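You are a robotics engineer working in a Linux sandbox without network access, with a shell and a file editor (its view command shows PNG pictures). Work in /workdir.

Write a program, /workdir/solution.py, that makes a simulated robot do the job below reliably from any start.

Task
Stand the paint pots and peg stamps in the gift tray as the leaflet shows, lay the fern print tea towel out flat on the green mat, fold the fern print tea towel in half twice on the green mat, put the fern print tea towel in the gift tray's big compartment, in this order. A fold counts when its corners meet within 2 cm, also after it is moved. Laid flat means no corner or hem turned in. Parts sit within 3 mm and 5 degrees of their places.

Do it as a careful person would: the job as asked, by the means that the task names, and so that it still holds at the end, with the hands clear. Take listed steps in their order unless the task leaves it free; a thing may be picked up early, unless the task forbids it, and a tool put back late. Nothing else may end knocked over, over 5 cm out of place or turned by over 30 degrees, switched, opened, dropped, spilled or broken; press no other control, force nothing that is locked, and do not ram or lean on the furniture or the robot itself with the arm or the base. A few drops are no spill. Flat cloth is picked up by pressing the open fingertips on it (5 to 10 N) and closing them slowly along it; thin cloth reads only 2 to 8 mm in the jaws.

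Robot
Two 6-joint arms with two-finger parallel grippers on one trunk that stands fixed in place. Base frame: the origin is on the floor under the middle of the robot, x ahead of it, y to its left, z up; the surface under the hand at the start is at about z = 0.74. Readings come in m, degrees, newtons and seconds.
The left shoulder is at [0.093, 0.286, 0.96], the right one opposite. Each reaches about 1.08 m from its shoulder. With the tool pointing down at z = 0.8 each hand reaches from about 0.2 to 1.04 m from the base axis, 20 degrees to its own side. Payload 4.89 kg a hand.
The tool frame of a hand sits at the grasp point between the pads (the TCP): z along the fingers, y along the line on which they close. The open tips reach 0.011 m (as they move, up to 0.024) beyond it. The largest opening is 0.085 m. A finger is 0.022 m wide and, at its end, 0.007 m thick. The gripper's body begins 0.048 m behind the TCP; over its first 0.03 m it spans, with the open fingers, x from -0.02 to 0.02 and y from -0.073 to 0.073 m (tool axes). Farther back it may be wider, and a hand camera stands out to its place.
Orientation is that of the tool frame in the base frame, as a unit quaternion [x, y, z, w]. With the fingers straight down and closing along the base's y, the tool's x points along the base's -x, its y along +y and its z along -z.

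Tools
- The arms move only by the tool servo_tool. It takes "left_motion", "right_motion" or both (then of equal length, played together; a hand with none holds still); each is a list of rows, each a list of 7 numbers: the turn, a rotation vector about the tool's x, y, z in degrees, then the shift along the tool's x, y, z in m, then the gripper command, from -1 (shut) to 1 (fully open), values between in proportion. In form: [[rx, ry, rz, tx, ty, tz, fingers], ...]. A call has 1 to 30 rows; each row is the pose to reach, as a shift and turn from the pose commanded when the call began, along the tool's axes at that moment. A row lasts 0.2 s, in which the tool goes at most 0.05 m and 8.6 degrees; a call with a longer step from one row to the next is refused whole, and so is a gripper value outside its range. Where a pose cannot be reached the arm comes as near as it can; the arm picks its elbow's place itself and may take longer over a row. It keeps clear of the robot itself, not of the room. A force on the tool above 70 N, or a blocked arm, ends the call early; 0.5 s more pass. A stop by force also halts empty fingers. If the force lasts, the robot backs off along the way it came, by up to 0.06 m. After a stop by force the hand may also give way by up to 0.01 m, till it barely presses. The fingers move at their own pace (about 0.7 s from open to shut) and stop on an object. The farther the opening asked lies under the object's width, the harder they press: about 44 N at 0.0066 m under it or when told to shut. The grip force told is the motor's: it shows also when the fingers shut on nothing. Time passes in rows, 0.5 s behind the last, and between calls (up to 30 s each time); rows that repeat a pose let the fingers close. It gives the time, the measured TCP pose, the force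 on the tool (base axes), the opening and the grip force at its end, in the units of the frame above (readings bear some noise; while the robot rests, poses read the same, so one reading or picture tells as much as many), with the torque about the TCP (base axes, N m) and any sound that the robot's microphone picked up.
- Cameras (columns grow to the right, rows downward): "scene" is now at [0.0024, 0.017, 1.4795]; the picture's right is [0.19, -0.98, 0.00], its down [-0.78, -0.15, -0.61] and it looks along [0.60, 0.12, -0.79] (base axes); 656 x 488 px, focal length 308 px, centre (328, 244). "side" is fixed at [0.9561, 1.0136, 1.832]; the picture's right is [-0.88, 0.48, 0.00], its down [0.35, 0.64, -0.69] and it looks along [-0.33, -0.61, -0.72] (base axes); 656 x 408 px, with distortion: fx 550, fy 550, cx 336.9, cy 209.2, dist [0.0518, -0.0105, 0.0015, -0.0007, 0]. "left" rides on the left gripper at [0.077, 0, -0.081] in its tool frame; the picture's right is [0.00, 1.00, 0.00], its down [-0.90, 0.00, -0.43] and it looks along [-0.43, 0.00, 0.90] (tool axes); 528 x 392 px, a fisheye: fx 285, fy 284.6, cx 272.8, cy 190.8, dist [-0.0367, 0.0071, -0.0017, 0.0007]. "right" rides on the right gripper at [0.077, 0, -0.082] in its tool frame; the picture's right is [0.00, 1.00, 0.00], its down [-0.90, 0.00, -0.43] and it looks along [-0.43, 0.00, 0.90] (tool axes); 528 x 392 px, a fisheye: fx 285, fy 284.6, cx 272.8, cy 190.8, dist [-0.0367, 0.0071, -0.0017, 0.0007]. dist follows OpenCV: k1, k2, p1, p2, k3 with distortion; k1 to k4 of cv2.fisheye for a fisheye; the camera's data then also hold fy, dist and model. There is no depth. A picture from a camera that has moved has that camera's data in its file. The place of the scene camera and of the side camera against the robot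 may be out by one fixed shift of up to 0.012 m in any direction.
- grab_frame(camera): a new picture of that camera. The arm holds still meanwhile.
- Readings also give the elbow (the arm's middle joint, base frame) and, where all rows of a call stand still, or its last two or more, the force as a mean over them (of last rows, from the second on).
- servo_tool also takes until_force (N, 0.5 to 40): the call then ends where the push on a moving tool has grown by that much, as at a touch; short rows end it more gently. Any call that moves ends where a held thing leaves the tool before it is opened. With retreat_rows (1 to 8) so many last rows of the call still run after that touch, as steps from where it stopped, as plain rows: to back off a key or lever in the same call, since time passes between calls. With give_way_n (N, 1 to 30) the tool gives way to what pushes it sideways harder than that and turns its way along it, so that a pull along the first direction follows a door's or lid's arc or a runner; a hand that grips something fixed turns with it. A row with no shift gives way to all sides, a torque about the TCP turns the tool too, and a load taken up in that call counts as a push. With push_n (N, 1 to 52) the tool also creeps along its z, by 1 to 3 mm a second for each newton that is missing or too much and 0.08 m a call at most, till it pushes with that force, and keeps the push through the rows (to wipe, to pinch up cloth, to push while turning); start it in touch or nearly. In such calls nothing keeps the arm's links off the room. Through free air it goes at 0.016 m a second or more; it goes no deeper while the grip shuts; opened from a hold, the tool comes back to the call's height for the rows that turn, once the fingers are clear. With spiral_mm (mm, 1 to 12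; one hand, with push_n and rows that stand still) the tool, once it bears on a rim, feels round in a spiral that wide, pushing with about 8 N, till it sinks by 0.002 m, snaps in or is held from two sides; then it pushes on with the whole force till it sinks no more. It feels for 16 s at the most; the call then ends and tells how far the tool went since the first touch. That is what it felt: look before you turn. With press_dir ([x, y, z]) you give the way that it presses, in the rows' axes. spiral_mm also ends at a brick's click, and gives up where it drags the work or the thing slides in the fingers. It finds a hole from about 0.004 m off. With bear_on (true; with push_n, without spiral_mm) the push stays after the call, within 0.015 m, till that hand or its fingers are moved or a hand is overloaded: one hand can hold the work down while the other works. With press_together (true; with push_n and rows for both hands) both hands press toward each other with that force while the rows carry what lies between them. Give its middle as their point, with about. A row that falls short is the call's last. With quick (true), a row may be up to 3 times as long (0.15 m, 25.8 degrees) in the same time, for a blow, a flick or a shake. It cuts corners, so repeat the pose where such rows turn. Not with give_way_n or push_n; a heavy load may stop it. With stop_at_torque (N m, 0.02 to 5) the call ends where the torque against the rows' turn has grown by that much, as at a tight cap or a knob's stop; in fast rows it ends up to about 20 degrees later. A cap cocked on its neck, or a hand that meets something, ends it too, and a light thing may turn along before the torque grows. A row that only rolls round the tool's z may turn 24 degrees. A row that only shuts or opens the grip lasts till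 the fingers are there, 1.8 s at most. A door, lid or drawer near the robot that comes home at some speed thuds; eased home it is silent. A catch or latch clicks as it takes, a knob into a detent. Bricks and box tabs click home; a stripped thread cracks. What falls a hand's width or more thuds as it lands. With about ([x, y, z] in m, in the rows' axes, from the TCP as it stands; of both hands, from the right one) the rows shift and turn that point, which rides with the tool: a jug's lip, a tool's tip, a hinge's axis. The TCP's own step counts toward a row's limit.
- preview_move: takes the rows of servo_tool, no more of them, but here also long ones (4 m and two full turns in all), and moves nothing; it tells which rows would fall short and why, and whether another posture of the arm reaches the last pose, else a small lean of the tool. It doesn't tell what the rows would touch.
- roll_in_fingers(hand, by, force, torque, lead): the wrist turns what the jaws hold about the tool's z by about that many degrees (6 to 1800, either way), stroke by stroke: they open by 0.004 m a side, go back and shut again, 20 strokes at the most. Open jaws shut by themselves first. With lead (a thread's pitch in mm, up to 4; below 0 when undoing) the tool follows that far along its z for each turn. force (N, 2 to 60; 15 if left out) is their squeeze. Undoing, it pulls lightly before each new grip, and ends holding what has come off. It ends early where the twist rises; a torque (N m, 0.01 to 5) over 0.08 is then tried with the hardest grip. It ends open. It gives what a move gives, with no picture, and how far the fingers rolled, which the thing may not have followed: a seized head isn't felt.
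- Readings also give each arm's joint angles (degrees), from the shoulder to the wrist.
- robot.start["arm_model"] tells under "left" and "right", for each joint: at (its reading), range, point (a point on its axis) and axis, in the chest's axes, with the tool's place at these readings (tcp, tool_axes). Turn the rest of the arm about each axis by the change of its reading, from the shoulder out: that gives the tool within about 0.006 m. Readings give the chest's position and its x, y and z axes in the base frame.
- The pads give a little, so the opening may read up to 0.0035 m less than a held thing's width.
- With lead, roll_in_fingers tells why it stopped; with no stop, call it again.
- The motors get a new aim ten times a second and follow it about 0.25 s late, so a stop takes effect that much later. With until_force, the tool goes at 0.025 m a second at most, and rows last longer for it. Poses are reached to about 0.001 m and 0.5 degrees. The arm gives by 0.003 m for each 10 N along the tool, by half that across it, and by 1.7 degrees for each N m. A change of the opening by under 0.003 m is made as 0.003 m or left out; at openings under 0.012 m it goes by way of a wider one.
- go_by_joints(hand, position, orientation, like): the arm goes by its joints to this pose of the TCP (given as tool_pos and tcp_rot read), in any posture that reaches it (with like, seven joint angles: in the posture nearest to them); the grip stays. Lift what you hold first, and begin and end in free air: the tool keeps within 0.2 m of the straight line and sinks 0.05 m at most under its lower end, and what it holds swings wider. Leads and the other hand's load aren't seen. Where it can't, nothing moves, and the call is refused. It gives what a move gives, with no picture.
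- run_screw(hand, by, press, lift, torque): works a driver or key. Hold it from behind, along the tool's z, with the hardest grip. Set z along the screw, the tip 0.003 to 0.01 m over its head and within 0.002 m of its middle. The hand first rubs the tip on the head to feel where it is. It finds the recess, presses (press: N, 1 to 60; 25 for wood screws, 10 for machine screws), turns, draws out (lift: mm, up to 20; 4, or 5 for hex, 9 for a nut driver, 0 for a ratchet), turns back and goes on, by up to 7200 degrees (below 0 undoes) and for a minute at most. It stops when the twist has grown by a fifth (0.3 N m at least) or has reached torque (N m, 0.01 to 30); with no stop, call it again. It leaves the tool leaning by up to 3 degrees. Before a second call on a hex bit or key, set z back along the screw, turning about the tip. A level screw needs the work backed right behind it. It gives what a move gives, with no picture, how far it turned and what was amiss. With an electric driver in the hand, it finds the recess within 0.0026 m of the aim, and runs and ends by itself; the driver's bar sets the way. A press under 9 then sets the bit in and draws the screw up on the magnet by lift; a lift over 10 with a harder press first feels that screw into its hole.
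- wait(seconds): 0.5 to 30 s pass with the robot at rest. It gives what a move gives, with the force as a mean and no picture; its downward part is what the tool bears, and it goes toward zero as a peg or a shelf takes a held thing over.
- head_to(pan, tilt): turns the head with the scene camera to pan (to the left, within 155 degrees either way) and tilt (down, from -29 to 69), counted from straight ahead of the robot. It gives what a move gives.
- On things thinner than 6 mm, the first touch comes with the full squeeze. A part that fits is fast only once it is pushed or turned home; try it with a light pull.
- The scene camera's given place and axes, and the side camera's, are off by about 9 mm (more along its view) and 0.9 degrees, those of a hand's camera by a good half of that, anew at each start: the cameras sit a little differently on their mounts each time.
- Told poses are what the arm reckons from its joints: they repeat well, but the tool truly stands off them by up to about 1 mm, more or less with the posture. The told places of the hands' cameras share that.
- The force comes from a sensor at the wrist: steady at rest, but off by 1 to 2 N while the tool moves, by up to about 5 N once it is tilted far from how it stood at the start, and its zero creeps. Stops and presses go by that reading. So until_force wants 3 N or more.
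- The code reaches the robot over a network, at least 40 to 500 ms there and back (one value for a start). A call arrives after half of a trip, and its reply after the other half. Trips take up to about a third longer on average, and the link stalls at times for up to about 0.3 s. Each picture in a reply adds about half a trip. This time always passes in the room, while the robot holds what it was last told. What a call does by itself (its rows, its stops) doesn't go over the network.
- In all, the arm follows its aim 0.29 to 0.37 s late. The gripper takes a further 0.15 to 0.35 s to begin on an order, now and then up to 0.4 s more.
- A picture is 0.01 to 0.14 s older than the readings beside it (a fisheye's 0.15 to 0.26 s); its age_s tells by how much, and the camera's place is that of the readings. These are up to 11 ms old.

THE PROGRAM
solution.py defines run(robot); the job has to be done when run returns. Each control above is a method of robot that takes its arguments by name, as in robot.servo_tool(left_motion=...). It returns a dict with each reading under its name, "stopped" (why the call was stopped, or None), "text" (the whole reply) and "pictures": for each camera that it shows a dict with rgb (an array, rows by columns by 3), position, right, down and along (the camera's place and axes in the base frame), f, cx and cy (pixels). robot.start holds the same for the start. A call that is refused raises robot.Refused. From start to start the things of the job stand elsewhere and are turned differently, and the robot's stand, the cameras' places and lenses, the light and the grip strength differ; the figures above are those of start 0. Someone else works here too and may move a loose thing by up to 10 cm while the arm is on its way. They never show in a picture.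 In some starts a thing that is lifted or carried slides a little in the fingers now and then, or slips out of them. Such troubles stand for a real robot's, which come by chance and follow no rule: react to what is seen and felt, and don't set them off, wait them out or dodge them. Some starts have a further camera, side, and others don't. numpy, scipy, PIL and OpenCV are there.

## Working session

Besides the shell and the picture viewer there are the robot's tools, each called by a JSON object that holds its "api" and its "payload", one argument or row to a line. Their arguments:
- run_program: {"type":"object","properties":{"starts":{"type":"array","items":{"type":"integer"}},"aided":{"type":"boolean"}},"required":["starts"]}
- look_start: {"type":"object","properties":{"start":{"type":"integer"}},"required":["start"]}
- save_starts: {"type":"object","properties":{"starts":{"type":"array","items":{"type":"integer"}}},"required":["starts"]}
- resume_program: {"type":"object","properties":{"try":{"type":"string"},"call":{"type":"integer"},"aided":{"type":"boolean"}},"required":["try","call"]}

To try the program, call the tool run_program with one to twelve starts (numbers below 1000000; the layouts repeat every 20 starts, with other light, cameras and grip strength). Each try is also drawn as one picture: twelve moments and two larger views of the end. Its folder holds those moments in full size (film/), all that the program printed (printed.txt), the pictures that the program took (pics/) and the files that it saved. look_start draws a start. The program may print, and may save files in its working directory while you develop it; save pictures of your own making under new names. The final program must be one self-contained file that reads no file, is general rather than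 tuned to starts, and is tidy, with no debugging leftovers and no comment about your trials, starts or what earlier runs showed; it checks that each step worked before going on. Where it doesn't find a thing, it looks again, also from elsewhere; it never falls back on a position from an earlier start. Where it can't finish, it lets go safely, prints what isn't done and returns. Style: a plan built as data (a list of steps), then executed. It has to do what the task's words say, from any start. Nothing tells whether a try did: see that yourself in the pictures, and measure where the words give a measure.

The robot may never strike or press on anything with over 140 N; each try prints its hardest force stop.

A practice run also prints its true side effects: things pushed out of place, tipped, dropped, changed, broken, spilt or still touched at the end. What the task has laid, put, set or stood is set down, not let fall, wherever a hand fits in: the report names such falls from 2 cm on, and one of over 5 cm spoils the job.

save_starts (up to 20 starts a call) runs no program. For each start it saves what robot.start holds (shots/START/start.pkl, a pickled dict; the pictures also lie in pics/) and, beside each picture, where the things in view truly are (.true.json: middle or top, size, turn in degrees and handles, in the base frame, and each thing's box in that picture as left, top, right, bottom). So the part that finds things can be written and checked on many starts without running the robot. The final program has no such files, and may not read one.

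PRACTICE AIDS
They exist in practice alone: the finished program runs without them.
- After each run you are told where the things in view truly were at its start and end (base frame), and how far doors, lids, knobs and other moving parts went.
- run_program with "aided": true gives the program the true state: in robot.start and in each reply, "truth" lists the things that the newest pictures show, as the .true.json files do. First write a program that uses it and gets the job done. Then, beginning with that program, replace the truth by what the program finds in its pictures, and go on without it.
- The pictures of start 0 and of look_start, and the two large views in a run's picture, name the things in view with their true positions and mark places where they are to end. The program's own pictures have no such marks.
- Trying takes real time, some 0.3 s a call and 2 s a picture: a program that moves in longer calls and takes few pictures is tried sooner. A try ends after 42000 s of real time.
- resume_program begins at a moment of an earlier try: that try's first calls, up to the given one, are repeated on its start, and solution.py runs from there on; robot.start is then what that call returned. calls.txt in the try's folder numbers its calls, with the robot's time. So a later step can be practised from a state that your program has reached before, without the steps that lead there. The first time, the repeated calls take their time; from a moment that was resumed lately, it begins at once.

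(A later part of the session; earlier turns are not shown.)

```bash
cd /workdir; wc -l src/*.py; cat build.sh; cat src/a_head.py src/b_camera.py src/c_rig.py
```

```text
    86 src/a_head.py
    72 src/b_camera.py
    85 src/base0.py
   146 src/c_rig.py
   151 src/d_mat.py
   211 src/e_parts.py
    88 src/f_tray.py
    86 src/g_bench.py
   330 src/h_pack.py
   143 src/i_towel.py
   236 src/j_cloth.py
   112 src/k_spread.py
    61 src/l_fold.py
    56 src/z_dev.py
    87 src/z_dev2.py
  1950 total
#!/bin/bash
# usage: build.sh exp/file.py  (dev build)
cd /workdir; cat src/[a-x]_*.py src/z_dev.py src/z_dev2.py $1 > solution.py; python -m py_compile solution.py && wc -l solution.py
"""Packs the gift set: stands the pots and stamps in the tray, then spreads, folds and adds the towel.

Lengths are in metres and angles in degrees, in the robot's base frame.
"""
import functools

import cv2
import numpy as np
from scipy import ndimage
from scipy.optimize import least_squares
from scipy.sparse import coo_matrix, csgraph
from scipy.spatial.transform import Rotation

HANDS = ("left", "right")
UP = np.array([0.0, 0.0, 1.0])
TABLE = 0.74  # height of the table top
WIDE = 0.085  # the largest opening


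class Trouble(Exception):
    """A step didn't work out."""


# ---------------------------------------------------------------- geometry

def turn(axis, degrees):
    return Rotation.from_euler(axis, degrees, degrees=True).as_matrix()


def tool(yaw=0.0, pitch=0.0, roll=0.0):
    """Tool axes: fingers down and camera toward the robot at zero; pitch swings the tips away from the camera."""
    return turn("z", yaw) @ turn("y", -pitch) @ turn("x", roll) @ np.diag([-1.0, 1.0, -1.0])


def yaw_of(axes):
    return float(np.degrees(np.arctan2(-axes[0, 1], axes[1, 1])))


def swivel(axes):
    """The yaw that the tool has once it is swung upright about the base's y."""
    return yaw_of(turn("y", np.degrees(np.arctan2(axes[0, 2], -axes[2, 2]))) @ axes)


def between(first, last, share):
    """Tool axes part of the way from first to last, turning by way of zero yaw, where the wrist has room."""
    yaws = yaw_of(first), yaw_of(last)
    lean, last_lean = turn("z", -yaws[0]) @ first, turn("z", -yaws[1]) @ last
    change = Rotation.from_matrix(lean.T @ last_lean).as_rotvec()
    return turn("z", yaws[0] + share * (yaws[1] - yaws[0])) @ lean @ Rotation.from_rotvec(share * change).as_matrix()


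def unit(v):
    v = np.asarray(v, float)
    return v / max(np.linalg.norm(v), 1e-12)


def heading(v):
    return float(np.degrees(np.arctan2(v[1], v[0])))


def direction(degrees):
    return np.array([np.cos(np.radians(degrees)), np.sin(np.radians(degrees))])


def left_of(v):
    return np.array([-v[1], v[0]])


def wrap(degrees, period=360.0):
    return (degrees + period / 2) % period - period / 2


def at(xy, z):
    xy = np.asarray(xy, float)[..., :2]
    return np.concatenate([xy, np.broadcast_to(z, xy.shape[:-1])[..., None]], -1)


def distance(a, b):
    return float(np.linalg.norm(np.asarray(a) - np.asarray(b)))


def tip_reach(width):
    """How far the fingertips stand beyond the TCP at an opening."""
    return float(np.interp(width, [0.02, 0.03, 0.04, 0.06, WIDE], [0.0235, 0.023, 0.0218, 0.018, 0.0101]))


# ---------------------------------------------------------------- pictures

class Picture:
    """A picture with its camera model; mount corrects the told place (shift, turn; camera axes)."""

    def __init__(self, data, mount=None, balance=None):
        self.rgb = np.ascontiguousarray(data["rgb"][..., :3], np.uint8)
        self.told = np.array(data["position"], float), np.array([data["right"], data["down"], data["along"]], float).T
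        self.focal = np.array([data["f"], data.get("fy", data["f"])], float)
        self.centre = np.array([data["cx"], data["cy"]], float)
        self.fisheye = np.array(data["dist"], float) if data.get("model") == "fisheye" else None
        self.clear = np.ones(self.rgb.shape[:2], bool)
        self.balance = np.ones(3) if balance is None else balance
        self.remount(np.zeros(6) if mount is None else mount)

    def hide_gripper(self, tcp, axes, width):
        """Marks the pixels that the camera's own gripper covers."""
        gap, tip = width / 2, tip_reach(width)
        blocks = [[(0.02, y, z) for y in (-0.014, 0.014) for z in (-0.048, -0.075)]]
        for side in (-1, 1):
            pad = [(x, side * y, z) for x in (-0.012, 0.012) for y, z in
                   ((gap - 0.001, tip + 0.001), (gap + 0.009, tip + 0.001), (gap - 0.001, tip - 0.04), (gap + 0.017, tip - 0.04))]
            link = [(x, side * y, z) for x in (-0.018, 0.018) for y, z in
                    ((gap + 0.002, tip - 0.04), (gap + 0.028, tip - 0.04), (0.008, -0.075), (0.07, -0.075))]
            blocks += [pad, link]
        hidden = np.zeros(self.clear.shape, np.uint8)
        for block in blocks:
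            cv2.fillConvexPoly(hidden, cv2.convexHull(self.project(tcp + np.array(block) @ axes.T).astype(np.int32)), 1)
        rows, columns = np.indices(hidden.shape)
        self.clear = (cv2.dilate(hidden, np.ones((5, 5))) == 0) & (np.hypot(columns - self.centre[0], rows - self.centre[1]) < 295)

    def remount(self, mount):
        place, axes = self.told
        self.place = place + axes @ mount[:3]
        self.axes = axes @ Rotation.from_rotvec(mount[3:]).as_matrix()

    def bend(self, angle):
        k, square = self.fisheye, angle * angle
        return 1 + square * (k[0] + square * (k[1] + square * (k[2] + square * k[3])))

    def project(self, points):
        local = (np.asarray(points, float) - self.place) @ self.axes
        if self.fisheye is None:
            scale = 1 / np.maximum(local[..., 2], 1e-6)
        else:
            radius = np.maximum(np.hypot(local[..., 0], local[..., 1]), 1e-9)
            angle = np.minimum(np.arctan2(radius, local[..., 2]), 1.5)
            scale = angle * self.bend(angle) / radius
        return local[..., :2] * scale[..., None] * self.focal + self.centre

    def rays(self, pixels):
        flat = (np.asarray(pixels, float) - self.centre) / self.focal
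        depth = np.ones(flat.shape[:-1])
        if self.fisheye is not None:
            angle = radius = np.maximum(np.linalg.norm(flat, axis=-1), 1e-9)
            for _ in range(6):
                angle = radius / self.bend(angle)
            flat, depth = flat * (np.sin(angle) / radius)[..., None], np.cos(angle)
        return np.concatenate([flat, depth[..., None]], -1) @ self.axes.T

    def on_plane(self, pixels, z):
        """Where the pixels' rays meet the level plane at height z."""
        rays = self.rays(pixels)
        return self.place[:2] + rays[..., :2] * ((z - self.place[2]) / np.minimum(rays[..., 2], -1e-3))[..., None]

    def sample(self, image, pixels):
        pixels = np.asarray(pixels, np.float32)
        grid = pixels.reshape(-1, pixels.shape[-2], 2)
        values = cv2.remap(image, grid[..., 0], grid[..., 1], cv2.INTER_LINEAR, borderValue=0)
        return values.reshape(pixels.shape[:-1] + image.shape[2:])


# ---------------------------------------------------------------- the robot

class Arm:
    """Kinematics of one arm, to tell beforehand which poses it reaches."""

    def __init__(self, model, chest):
        self.chest = np.array(chest, float)
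        self.moving = [i for i, axis in enumerate(model["axis"]) if np.any(axis)]
        self.zero = np.array(model["at"], float)[self.moving]
        self.limits = np.array(model["range"], float)[self.moving]
        self.points = np.array(model["point"], float)[self.moving]
        self.axes = np.array([unit(model["axis"][i]) for i in self.moving])
        self.tcp = np.array(model["tcp"], float)
        self.tool_axes = Rotation.from_matrix(np.array(model["tool_axes"], float).T).as_matrix()

    def forward(self, angles):
        turns = Rotation.from_rotvec(self.axes * (angles - self.zero)[:, None], degrees=True).as_matrix()
        axes, shift, joints, lines = np.eye(3), self.chest, [], []
        for point, axis, step in zip(self.points, self.axes, turns):
            joints.append(axes @ point + shift)
            lines.append(axes @ axis)
            axes = axes @ step
            shift = joints[-1] - axes @ point
        return axes @ self.tcp + shift, axes @ self.tool_axes, np.array(joints), np.array(lines)

    def solve(self, place, axes, seed):
        """Joint angles for a pose in the posture of seed, or None."""
        angles = np.array(seed, float)
        for _ in range(60):
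            tcp, tool_axes, joints, lines = self.forward(angles)
            error = np.r_[place - tcp, 0.3 * Rotation.from_matrix(axes @ tool_axes.T).as_rotvec()]
            if np.linalg.norm(error) < 3e-4:
                return angles
            jacobian = np.r_[np.cross(lines, tcp - joints).T, 0.3 * lines.T]
            step = np.degrees(np.linalg.solve(jacobian.T @ jacobian + 1e-4 * np.eye(6), jacobian.T @ error))
            angles += step * min(1.0, 20 / np.abs(step).max())
        return None

    def room(self, angles):
        """Degrees left before a joint's end, a stretched elbow or a straight wrist."""
        if angles is None:
            return -90.0
        ends = np.minimum(angles - self.limits[:, 0], self.limits[:, 1] - angles).min()
        return float(min(ends, angles[2] - 12, angles[4] - 15, 165 - angles[4]))


class Rig:
    """Moves the hands to poses in the base frame and takes pictures."""

    def __init__(self, robot):
        self.robot = robot
        self.reading = robot.start
        self.arms = {h: Arm(robot.start["arm_model"][h], robot.start["chest position"]) for h in HANDS}
        self.aim = {h: self.pose(h) for h in HANDS}
        self.opening = {h: WIDE for h in HANDS}
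        self.mount = {h: np.zeros(6) for h in HANDS}
        self.balance = {h: np.ones(3) for h in HANDS}

    def pose(self, hand):
        return (np.array(self.reading[hand + "_tool_pos"], float),
                Rotation.from_quat(self.reading[hand + "_tcp_rot"]).as_matrix())

    def width(self, hand):
        return self.reading[hand + "_grip_width"]

    def force(self, hand):
        return np.array(self.reading[hand + "_wrist_force"], float)

    def joints(self, hand):
        return np.array(self.reading[hand + "_joint angles"], float)[self.arms[hand].moving]

    def room(self, hand, place, axes):
        arm = self.arms[hand]
        return arm.room(arm.solve(np.asarray(place, float), axes, arm.zero))

    def picture(self, hand):
        picture = Picture(self.robot.grab_frame(camera=hand)["pictures"][hand], self.mount[hand], self.balance[hand])
        picture.hide_gripper(*self.pose(hand), self.width(hand))
        return picture

    def play(self, tracks, **options):
        """Sends each hand through its list of (place, axes, opening); gives why it stopped, or None."""
        length = max(len(track) for track in tracks.values())
        tracks = {h: track + track[-1:] * (length - len(track)) for h, track in tracks.items()}
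        for first in range(0, length, 30):
            motions = {}
            for hand, track in tracks.items():
                origin, frame = self.aim[hand]
                motions[hand + "_motion"] = [
                    np.r_[Rotation.from_matrix(frame.T @ axes).as_rotvec(degrees=True), frame.T @ (place - origin),
                          np.clip(2 * opening / WIDE - 1, -1, 1)].tolist()
                    for place, axes, opening in track[first:first + 30]]
            self.reading = self.robot.servo_tool(**motions, **options)
            stopped = self.reading["stopped"]
            for hand, track in tracks.items():
                place, axes, self.opening[hand] = track[first:first + 30][-1]
                if not stopped and "push_n" not in options and distance(self.pose(hand)[0], place) > 0.012:
                    stopped = "fell short"
            for hand, track in tracks.items():
                self.follow(hand, *track[first:first + 30][-1][:2], bool(stopped or "push_n" in options))
            if stopped:
                return stopped
        return None

    def follow(self, hand, place, axes, cut_short):
        """Keeps the record of the commanded pose, from which rows count, in line with the readings."""
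        now, now_axes = self.pose(hand)
        twist = Rotation.from_matrix(axes.T @ now_axes).as_rotvec()
        twist_share = 1.0 if np.linalg.norm(twist) > np.radians(1.2) else 0.0 if cut_short else 0.25
        share = 1.0 if cut_short or distance(now, place) > 0.002 else 0.25
        self.aim[hand] = (place + share * (now - place), axes @ Rotation.from_rotvec(twist_share * twist).as_matrix())

    def track(self, hand, poses, step=0.045, rows=1):
        """Rows along straight legs through (place, axes, opening) poses; None keeps a value."""
        (place, axes), opening, track = self.aim[hand], self.opening[hand], []
        for pose in poses:
            pose = tuple(pose) + (None,) * (3 - len(pose))
            goal = place if pose[0] is None else np.asarray(pose[0], float)
            goal_axes = axes if pose[1] is None else pose[1]
            opening = opening if pose[2] is None else pose[2]
            angle = 10 * Rotation.from_matrix(axes.T @ between(axes, goal_axes, 0.1)).magnitude()
            count = int(max(rows, np.ceil(distance(goal, place) / step), np.ceil(angle / 0.135)))
            track += [(place + (goal - place) * k / count, between(axes, goal_axes, k / count), opening)
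                      for k in range(1, count + 1)]
            place, axes = goal, goal_axes
        return track

    def go(self, hand, *poses, step=0.045, rest=0, **options):
        """Moves one hand through the poses and rests for some rows."""
        track = self.track(hand, poses, step)
        return self.play({hand: track + track[-1:] * rest}, **options)

    def grip(self, hand, opening):
        return self.go(hand, (None, None, opening))

    def rise(self, hand, z, **options):
        place = self.aim[hand][0]
        return self.go(hand, (at(place, z),), **options) if place[2] < z - 0.001 else None

    def move(self, step=0.045, rest=0, options=None, **goals):
        """Moves the hands together, each to a (place, axes, opening), and rests for some rows."""
        rows = max(len(self.track(h, [goal], step)) for h, goal in goals.items())
        tracks = {h: self.track(h, [goal], step, rows) for h, goal in goals.items()}
        return self.play({h: t + t[-1:] * rest for h, t in tracks.items()}, **(options or {}))
```

```bash
cd /workdir; cat src/i_towel.py src/j_cloth.py
```

```text
# ---------------------------------------------------------------- seeing the towel

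LONG, SHORT = 0.434, 0.295  # the towel's sides
PACE = 0.002  # spacing of an outline's points


def towel_mask(picture, chart, mat):
    """Where a picture shows the towel on a chart of the table top, and where it shows anything at all."""
    colour = chart.view(picture, smooth(picture, 0.6), TABLE)
    seen = chart.view(picture, picture.clear.astype(np.float32), TABLE) > 0.99
    red, green, blue = np.moveaxis(colour, -1, 0)
    on_mat = (np.abs(mat.local(chart.points)) < mat.half - 0.003).all(-1)
    bare = is_mat(colour) & (blue < 0.885 * green)
    level = np.median(green[bare & on_mat & seen]) if (bare & on_mat & seen).any() else 80.0
    white = (green > 0.95 * level) & (red > 0.88 * green) & (red < 1.14 * green) & (blue > 0.82 * green) & (blue < 1.08 * green)
    teal = (red < 0.9 * green) & (blue > 0.885 * green) & (green > 0.8 * level)
    brown = (red > 1.1 * green) & (red < 1.8 * green) & (blue + 0.36 * red > 1.21 * green) & (blue < 0.9 * green) & (green > 0.6 * level)
    cloth = np.where(on_mat, ~bare & (colour.max(-1) > 0.4 * level), white | teal | brown) & seen
    labels, count = ndimage.label(opened(closed(opened(cloth, 1), 1), 2))
    pieces = 1 + np.flatnonzero(ndimage.sum(white & on_mat, labels, 1 + np.arange(count)) * chart.cell ** 2 > 0.001)
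    return ndimage.binary_fill_holes(np.isin(labels, pieces)), seen


def resample(ring):
    """A closed line with its points evenly spaced."""
    ring = np.r_[ring, ring[:1]]
    steps = np.r_[0, np.cumsum(np.linalg.norm(np.diff(ring[:, :2], axis=0), axis=1))]
    marks = np.linspace(0, steps[-1], int(steps[-1] / PACE), endpoint=False)
    return np.stack([np.interp(marks, steps, column) for column in ring.T], -1)


def fit_line(points):
    """Middle, direction (from the first point to the last) and scatter of the line through points."""
    middle = points.mean(0)
    way = np.linalg.svd(points - middle, full_matrices=False)[2][0]
    way = way * np.sign(way @ (points[-1] - points[0]) + 1e-12)
    return middle, way, float(np.std((points - middle) @ left_of(way)))


def crossing(line, other):
    """Where two lines, each given by a point and a direction, meet."""
    return line[0] + line[1] * ((other[0] - line[0]) @ left_of(other[1])) / (line[1] @ left_of(other[1]))


def signed_depth(mask):
    """How many cells each cell lies inside a mask's edge; below zero outside."""
    depth = ndimage.distance_transform_edt(mask) - ndimage.distance_transform_edt(~mask)
    return depth - 0.5 * np.sign(depth)


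class Corner:
    """A bend of the outline: its tip, the ways along both edges, and how unlike a bare corner of the towel it is."""

    def __init__(self, outline, index):
        self.index = index
        arcs = [outline.arc(index + way * 4, index + way * 20) for way in (1, -1)]
        (first, ahead, scatter), (second, behind, other_scatter) = (fit_line(arc[:, :2]) for arc in arcs)
        self.edges = {1: ahead, -1: behind}
        self.angle = (heading(behind) - heading(ahead)) % 360
        self.inward = direction(heading(ahead) + self.angle / 2)
        self.tip = outline.points[index]
        if 25 < self.angle < 155:
            self.tip = crossing((first, ahead), (second, behind))
        self.height = max(float(np.mean(arc[:, 2])) for arc in arcs)
        self.flaw = (abs(self.angle - 90) / 15 + max(self.height - 0.003, 0) / 0.008 + max(scatter, other_scatter) / 0.002
                     + max(distance(self.tip, outline.points[index]) - 0.004, 0) / 0.005)


class Outline:
    """The towel's outline from above, anticlockwise, with the height of the edge from its shift between views."""

    def __init__(self, pictures, mat):
        chart = self.chart = Chart(mat.centre, mat.half + [0.028, 0.07], 0.0012)
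        masks, seen = (np.array(layers) for layers in zip(*(towel_mask(p, chart, mat) for p in pictures)))
        self.mask = ndimage.binary_fill_holes(largest(2 * masks.sum(0) >= np.maximum(seen.sum(0), 1)))
        if self.mask.sum() * chart.cell ** 2 < 0.004:
            raise Trouble("the towel isn't to be seen")
        ring = max(cv2.findContours(self.mask.astype(np.uint8), cv2.RETR_EXTERNAL, cv2.CHAIN_APPROX_NONE)[0], key=len)[::-1, 0]
        ring = resample(ndimage.gaussian_filter1d(chart.point(ring), 1.5, axis=0, mode="wrap"))
        tangents = np.roll(ring, -2, 0) - np.roll(ring, 2, 0)
        normals = tangents[:, ::-1] * [1, -1] / np.maximum(np.linalg.norm(tangents, axis=1, keepdims=True), 1e-9)
        cells = chart.index(ring)[:, ::-1].T
        shifts, slopes, weights = [], [], []
        for picture, mask, clear in zip(pictures, masks, seen):
            shifts.append(ndimage.map_coordinates(signed_depth(mask), cells, order=1, mode="nearest") * chart.cell)
            slopes.append(((ring - picture.place[:2]) * normals).sum(1) / (picture.place[2] - TABLE))
            margin = chart.lookup(ndimage.distance_transform_edt(clear), ring) * chart.cell
            weights.append(margin > np.abs(shifts[-1]) + 0.004)
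        shifts, slopes, weights = np.array(shifts), np.array(slopes), np.array(weights) + 1e-6
        shift, slope = (np.average(values, axis=0, weights=weights) for values in (shifts, slopes))
        moments = [ndimage.gaussian_filter1d((weights * (slopes - slope) * values).sum(0), 2, mode="wrap")
                   for values in (shifts - shift, slopes - slope)]
        heights = np.clip(moments[0] / (moments[1] + 0.003), 0, 0.06)
        ring = resample(np.c_[ring + normals * (shift - heights * slope)[:, None], heights])
        self.points, self.heights = ring[:, :2], ring[:, 2]
        self.area = cv2.contourArea(self.points.astype(np.float32))
        self.centre = chart.points[self.mask].mean(0)
        self.corners = self.find_corners()

    def arc(self, first, last):
        """The points from one index to another, with their heights."""
        indices = np.arange(first, last, 1 if last > first else -1) % len(self.points)
        return np.c_[self.points[indices], self.heights[indices]]

    def find_corners(self):
        """The convex bends, the most corner-like first."""
        ahead, behind = (np.roll(self.points, way, 0) - self.points for way in (-8, 8))
        bend = ahead[:, 0] * behind[:, 1] - ahead[:, 1] * behind[:, 0]
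        angles = np.degrees(np.arctan2(bend, (ahead * behind).sum(1))) % 360
        peaks = np.flatnonzero((angles == ndimage.minimum_filter1d(angles, 13, mode="wrap")) & (angles < 150))
        return sorted((Corner(self, index) for index in peaks), key=lambda corner: corner.flaw)

    def frame(self):
        """The four points, anticlockwise, where the lines along the sides of a roughly rectangular outline meet."""
        box = cv2.boxPoints(cv2.minAreaRect(self.points.astype(np.float32))).astype(float)
        box = sorted(box, key=lambda point: heading(point - box.mean(0)))
        lines = []
        for first, last in zip(box, np.roll(box, -1, 0)):
            along, inward = ((self.points - first) @ way for way in (unit(last - first), left_of(unit(last - first))))
            side = self.points[(np.abs(along / distance(first, last) - 0.5) < 0.42) & (inward < 0.04)]
            lines.append(fit_line(side if len(side) > 10 else np.array([first, last])))
        return np.array([crossing(lines[k - 1], lines[k]) for k in range(4)])

    def corner_near(self, point):
        return min(self.corners, key=lambda corner: distance(corner.tip, point))

    def shift(self, picture, spot, mat):
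        """How far the outline around a spot is off in a closer picture; None if it doesn't fit there."""
        chart = Chart(spot, 0.2, 0.001)
        mask, seen = towel_mask(picture, chart, mat)
        points = picture.on_plane(picture.project(at(self.points, TABLE + self.heights)), TABLE)
        margin = ndimage.distance_transform_edt(np.pad(seen, 1))[1:-1, 1:-1] * chart.cell
        points = points[chart.lookup(margin, points) > 0.012]
        if len(points) < 20 or not mask.any():
            return None
        weights = np.exp(-np.linalg.norm(points - spot, axis=1) / 0.06)
        depths = signed_depth(mask) * chart.cell

        def gaps(shift):
            return ndimage.map_coordinates(depths, chart.index(points + shift)[:, ::-1].T, order=1, mode="nearest")

        shift = least_squares(lambda s: np.r_[weights * gaps(s), 0.1 * s], np.zeros(2), x_scale=0.01, loss="soft_l1", f_scale=0.001).x
        return shift if np.average(np.abs(gaps(shift)), weights=weights) < 0.008 and np.linalg.norm(shift) < 0.015 else None
# ---------------------------------------------------------------- handling cloth

SPAN = 0.04  # the opening from which the fingers gather cloth
PRESS = 9.0  # newtons, with which they bear on it
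INSET = 0.011  # from a hem to the middle of the fingertips
BRINK = 0.006  # from a corner to the inner face of the finger that is set on it
CAMERA = np.array([0.077, 0.0, -0.081])  # in the tool's frame

# ways to bring hanging cloth down so that its lower edge trails
OVER_EDGE = ((0.1, -0.03), (0.13, 0.02), (0.03, 0.04))
OVER_RIM = ((0.015, -0.03), (0.03, 0.0), (0.01, 0.03))
SHORT_RUN = ((0.04, -0.025), (0.03, 0.015), (0.015, 0.06))
LONG_RUN = ((0.09, -0.03), (0.05, 0.015), (0.015, 0.06))


class Grip:
    """A pinch: the fingers meet at spot, both moving or only the one that goes along; inward is into the cloth."""

    def __init__(self, spot, along, inward, centred=False, yaw=0.0, span=SPAN):
        self.spot, self.along, self.inward = np.array(spot), unit(along), unit(inward)
        self.centred, self.yaw, self.span = centred, yaw, span

    @classmethod
    def at_corner(cls, corner, way):
        along = corner.edges[way]
        inward = way * left_of(along)
        return cls(corner.tip + (SPAN + BRINK) * along + INSET * inward, along, inward)

    @property
    def start(self):
        """Where the middle between the open fingers is."""
        return self.spot - self.along * self.span / 2 * (not self.centred)


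class Cloth:
    """Looks at the towel, pinches it, lifts it and lays it down."""

    def __init__(self, bench):
        self.bench, self.rig = bench, bench.rig
        self.held = set()
        self.outline = None

    def look(self):
        """The towel's outline, from three places above the mat."""
        rig, mat, pictures = self.rig, self.bench.mat, []
        hand = "right" if "left" in self.held else "left"
        if not self.held:
            self.bench.park(OTHER[hand])
        rig.rise(hand, CRUISE)
        for ahead, aside in ((0.04, 0.18), (-0.18, 0.1), (0.0, -0.02 if self.held else -0.06)):
            for back in np.arange(0, 0.2, 0.02):
                axes = tool(0, np.degrees(np.arctan2(back - ahead, 0.4)) - 12)
                place = at(mat.point([ahead - back, SIDE[hand] * aside]), TABLE + 0.4) - axes @ CAMERA
                if rig.room(hand, place, axes) > 6:
                    break
            rig.go(hand, (place, axes, WIDE), rest=1)
            pictures.append(rig.picture(hand))
        self.outline = Outline(pictures, mat)
        return self.outline

    def stance(self, hand, grip):
        """Tool axes for a pinch, as upright and as near the grip's yaw as the arm allows; None if out of reach."""
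        yaw = grip.yaw + wrap(heading(grip.along) + 90 - grip.yaw, 180)
        for pitch in (0, 8, -8, 16, -16, 24, -24):
            for axes in (tool(yaw, pitch), tool(wrap(yaw + 180), pitch)):
                if abs(yaw_of(axes)) < 135 and all(self.rig.room(hand, self.touching(spot, axes, 0.0) + lift * UP, axes) > 4
                                                   for spot, lift in ((grip.start, 0.09), (grip.spot, 0.0))):
                    return axes
        return None

    def aloft(self, hand, tips, yaw):
        """The pose with the fingertips at a place, reaching forward aslant no more than the arm needs."""
        for lean in range(0, 61, 6):
            axes = turn("y", -lean) @ tool(yaw)
            place = tips - tip_reach(0.0) * axes[:, 2]
            if self.rig.room(hand, place, axes) > 12:
                break
        return place, axes

    def tips(self, hand):
        place, axes = self.rig.aim[hand]
        return place + tip_reach(0.0) * axes[:, 2]

    def touching(self, spot, axes, opening):
        """Where the TCP is with the fingertips on the table at a spot."""
        return at(spot, TABLE + 0.011 * abs(axes[2, 0])) - tip_reach(opening) * axes[:, 2]

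    def approach(self, hand, grip):
        """Brings the open fingers over a grip, and corrects the grip by a close look."""
        rig, axes = self.rig, self.stance(hand, grip)
        if axes is None or rig.go(hand, (self.touching(grip.start, axes, SPAN) + 0.09 * UP, axes, grip.span), rest=1):
            raise Trouble("a hand doesn't get to the towel")
        shift = self.outline.shift(rig.picture(hand), grip.start, self.bench.mat)
        if shift is None:
            raise Trouble("the towel isn't where it was")
        grip.spot = grip.spot + shift

    def pinch(self, grips):
        """Presses the open fingertips of one hand or both on the cloth and closes them along it."""
        rig = self.rig
        for hand in sorted(grips):
            self.approach(hand, grips[hand])
        places = {h: self.touching(grip.start, rig.aim[h][1], grip.span) for h, grip in grips.items()}
        if rig.move(**{h: (place + 0.02 * UP,) for h, place in places.items()}):
            raise Trouble("a hand doesn't get to the towel")
        rig.move(step=0.005, options={"until_force": 5}, **{h: (place + 0.003 * UP,) for h, place in places.items()})
        rig.move(rest=1, options={"push_n": PRESS}, **{h: (None,) for h in grips})
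        tracks = {}
        for hand, grip in grips.items():
            poses = []
            for share in (0.25, 0.5, 0.75, 1.0):
                poses += [(None, None, grip.span * (1 - share))]
                poses += [(rig.aim[hand][0] + at(share * (grip.spot - grip.start), 0.0),)] * (not grip.centred)
            tracks[hand] = rig.track(hand, poses)
        rig.play(tracks, push_n=PRESS)
        self.held |= set(grips)
        self.check(None)

    def check(self, stopped):
        """Makes sure that a move went through with the cloth still in the fingers."""
        if any(self.rig.width(hand) < 0.0008 for hand in self.held):
            raise Trouble("the towel isn't in the fingers")
        if stopped:
            raise Trouble("a hand didn't get there with the towel")

    def release(self, *hands, opening=SPAN):
        """Opens the fingers and lifts them off."""
        rig = self.rig
        rig.move(rest=1, **{h: (None, None, opening) for h in hands})
        clear = {h: (rig.aim[h][0] - 0.07 * rig.aim[h][1][:, 2],) for h in hands}
        if rig.move(step=0.025, **clear):
            rig.move(step=0.025, **clear)
        self.held -= set(hands)

    def smooth_out(self, outward, span, level=TABLE):
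        """Lets go by undoing the pinch: the loose end is swept under the outer finger, which draws the ridge flat."""
        rig, tracks = self.rig, {}
        for hand, way in outward.items():
            axes, spot = rig.aim[hand][1], self.tips(hand)[:2]

            def pose(out, lift, opening=0.0):
                return (self.touching(spot + out * way, axes, opening) + (level - TABLE + lift) * UP,)

            poses = [pose(0, 0.02), pose(-0.006, 0.011), pose(-0.012, 0.005), pose(-0.014, 0.001), pose(-0.014, 0.001), pose(0, 0.001)]
            for opening in np.linspace(0, span, 5)[1:]:
                poses += [pose(opening / 2, 0.001, opening), (None, None, opening)]
            tracks[hand] = rig.track(hand, poses)
        rig.play(tracks)
        self.release(*outward, opening=span)

    def trail(self, hand, inward):
        """Lets the towel hang from one hand, and draws it out along the mat toward that hand's side."""
        rig, mat, side = self.rig, self.bench.mat, SIDE[hand]
        self.bench.park(OTHER[hand])
        yaw = wrap(yaw_of(rig.aim[hand][1]) - 90 * side - heading(inward))
        yaw = yaw if abs(yaw) < 120 else wrap(yaw + 180)
        ahead = min(0.0, 0.72 - mat.centre[0])
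        top, *way_down = (self.aloft(hand, at(mat.point([ahead, aside * side]), TABLE + height), yaw)
                          for aside, height in ((-0.15, 0.535), (-0.12, 0.49), (0.05, 0.32), (0.25, 0.12), (0.3, 0.09)))
        halfway = self.aloft(hand, at((self.tips(hand) + top[0]) / 2, TABLE + 0.33), (yaw + yaw_of(rig.aim[hand][1])) / 2)
        self.check(rig.go(hand, halfway, top, step=0.035, rest=4))
        self.check(rig.go(hand, *way_down, step=0.03))

    def middle(self):
        return np.mean([self.tips(h) for h in self.held], axis=0)

    def bar(self):
        """From the right hand's fingertips to the left one's."""
        return (self.tips("left") - self.tips("right"))[:2]

    def spread(self):
        return float(np.linalg.norm(self.bar()))

    def swing(self, middle, height, angle=0.0, scale=1.0, step=0.03, rest=0):
        """Moves the hands that hold the cloth like the ends of a bar, which turns by an angle and grows by a scale."""
        hands, centre, goal = sorted(self.held), self.middle(), at(middle, TABLE + height)

        def tips(hand, share):
            arm = (self.tips(hand) - centre) * [1 + share * (scale - 1), 1 + share * (scale - 1), 1 - share]
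            return centre + share * (goal - centre) + turn("z", share * angle) @ arm

        first = {h: self.rig.aim[h][1] for h in hands}
        last = {h: self.aloft(h, tips(h, 1.0), np.clip(swivel(first[h]) + angle, -135, 135))[1] for h in hands}
        turning = max(10 * Rotation.from_matrix(first[h].T @ between(first[h], last[h], 0.1)).magnitude() for h in hands)
        longest = max(distance(tips(h, 0.0), tips(h, 0.1)) for h in hands) * 10
        rows = int(max(longest / step, turning / 0.12)) + 1
        tracks = {h: [] for h in hands}
        for hand in hands:
            for share in np.r_[np.linspace(0, 1, rows + 1)[1:], [1.0] * rest]:
                axes = between(first[hand], last[hand], share)
                tracks[hand].append((tips(hand, share) - tip_reach(0.0) * axes[:, 2], axes, 0.0))
        self.check(self.rig.play(tracks))

    def stretch(self, longest):
        """Draws the hands apart till the cloth between them is taut, or they are that far apart."""
        rig = self.rig
        way, slack = unit(self.tips("left") - self.tips("right")), longest - self.spread()
        if slack > 0.004 and rig.move(step=0.0025, options={"until_force": 3.5},
                                      **{h: (rig.aim[h][0] + SIDE[h] * way * slack / 2,) for h in HANDS}):
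            rig.move(**{h: (rig.aim[h][0] - SIDE[h] * way * 0.002,) for h in HANDS})
        self.check(None)

    def hoist(self):
        """Hangs the towel between both hands, taut, over the middle of the mat."""
        mat = self.bench.mat
        near = mat.point([min(0.0, 0.72 - mat.centre[0]), 0.0])
        self.swing((self.middle()[:2] + near) / 2, 0.17, scale=0.96)
        self.swing(near, 0.38, wrap(mat.yaw + 90 - heading(self.bar())), rest=2)
        self.stretch(np.hypot(LONG, SHORT) - 0.02)

    def lay(self, way, depth, end, course, floor=0.0):
        """Lays down what hangs that deep, going that way to end by a course of (drag to come, length laid)."""
        for k, (drag, laid) in enumerate(course):
            self.swing(end - (depth - laid + drag) * way, floor + depth - laid, step=0.02 if k else 0.03, rest=0 if k else 3)
        self.swing(end, floor + 0.022, step=0.02, rest=1)

    def lay_out(self, away):
        """Lays the hanging towel on the mat, going away from the robot (1) over the table's edge, or toward it (-1)."""
        mat = self.bench.mat
        self.lay(away * direction(mat.yaw), SHORT - 2 * INSET, mat.point([away * (SHORT / 2 - INSET) - 0.012, 0.0]),
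                 OVER_EDGE if away > 0 else SHORT_RUN)

    def put_down(self):
        """Lowers what the hands still hold onto the mat and lets go."""
        rig, mat = self.rig, self.bench.mat
        for hand in [h for h in self.held if rig.width(h) < 0.0008]:
            self.release(hand)
        if len(self.held) == 1:
            hand = next(iter(self.held))
            self.bench.park(OTHER[hand])
            spot, yaw = mat.point(np.clip(mat.local(self.tips(hand)), [-0.08, -0.12], [0.03, 0.12])), swivel(rig.aim[hand][1])
            rig.go(hand, *(self.aloft(hand, at(spot, z), yaw) for z in (self.tips(hand)[2], TABLE + 0.04)), step=0.03)
        elif self.held:
            rig.move(step=0.03, **{h: (rig.aim[h][0] + (TABLE + 0.04 - self.tips(h)[2]) * UP,) for h in HANDS})
        if self.held:
            self.release(*self.held)
```

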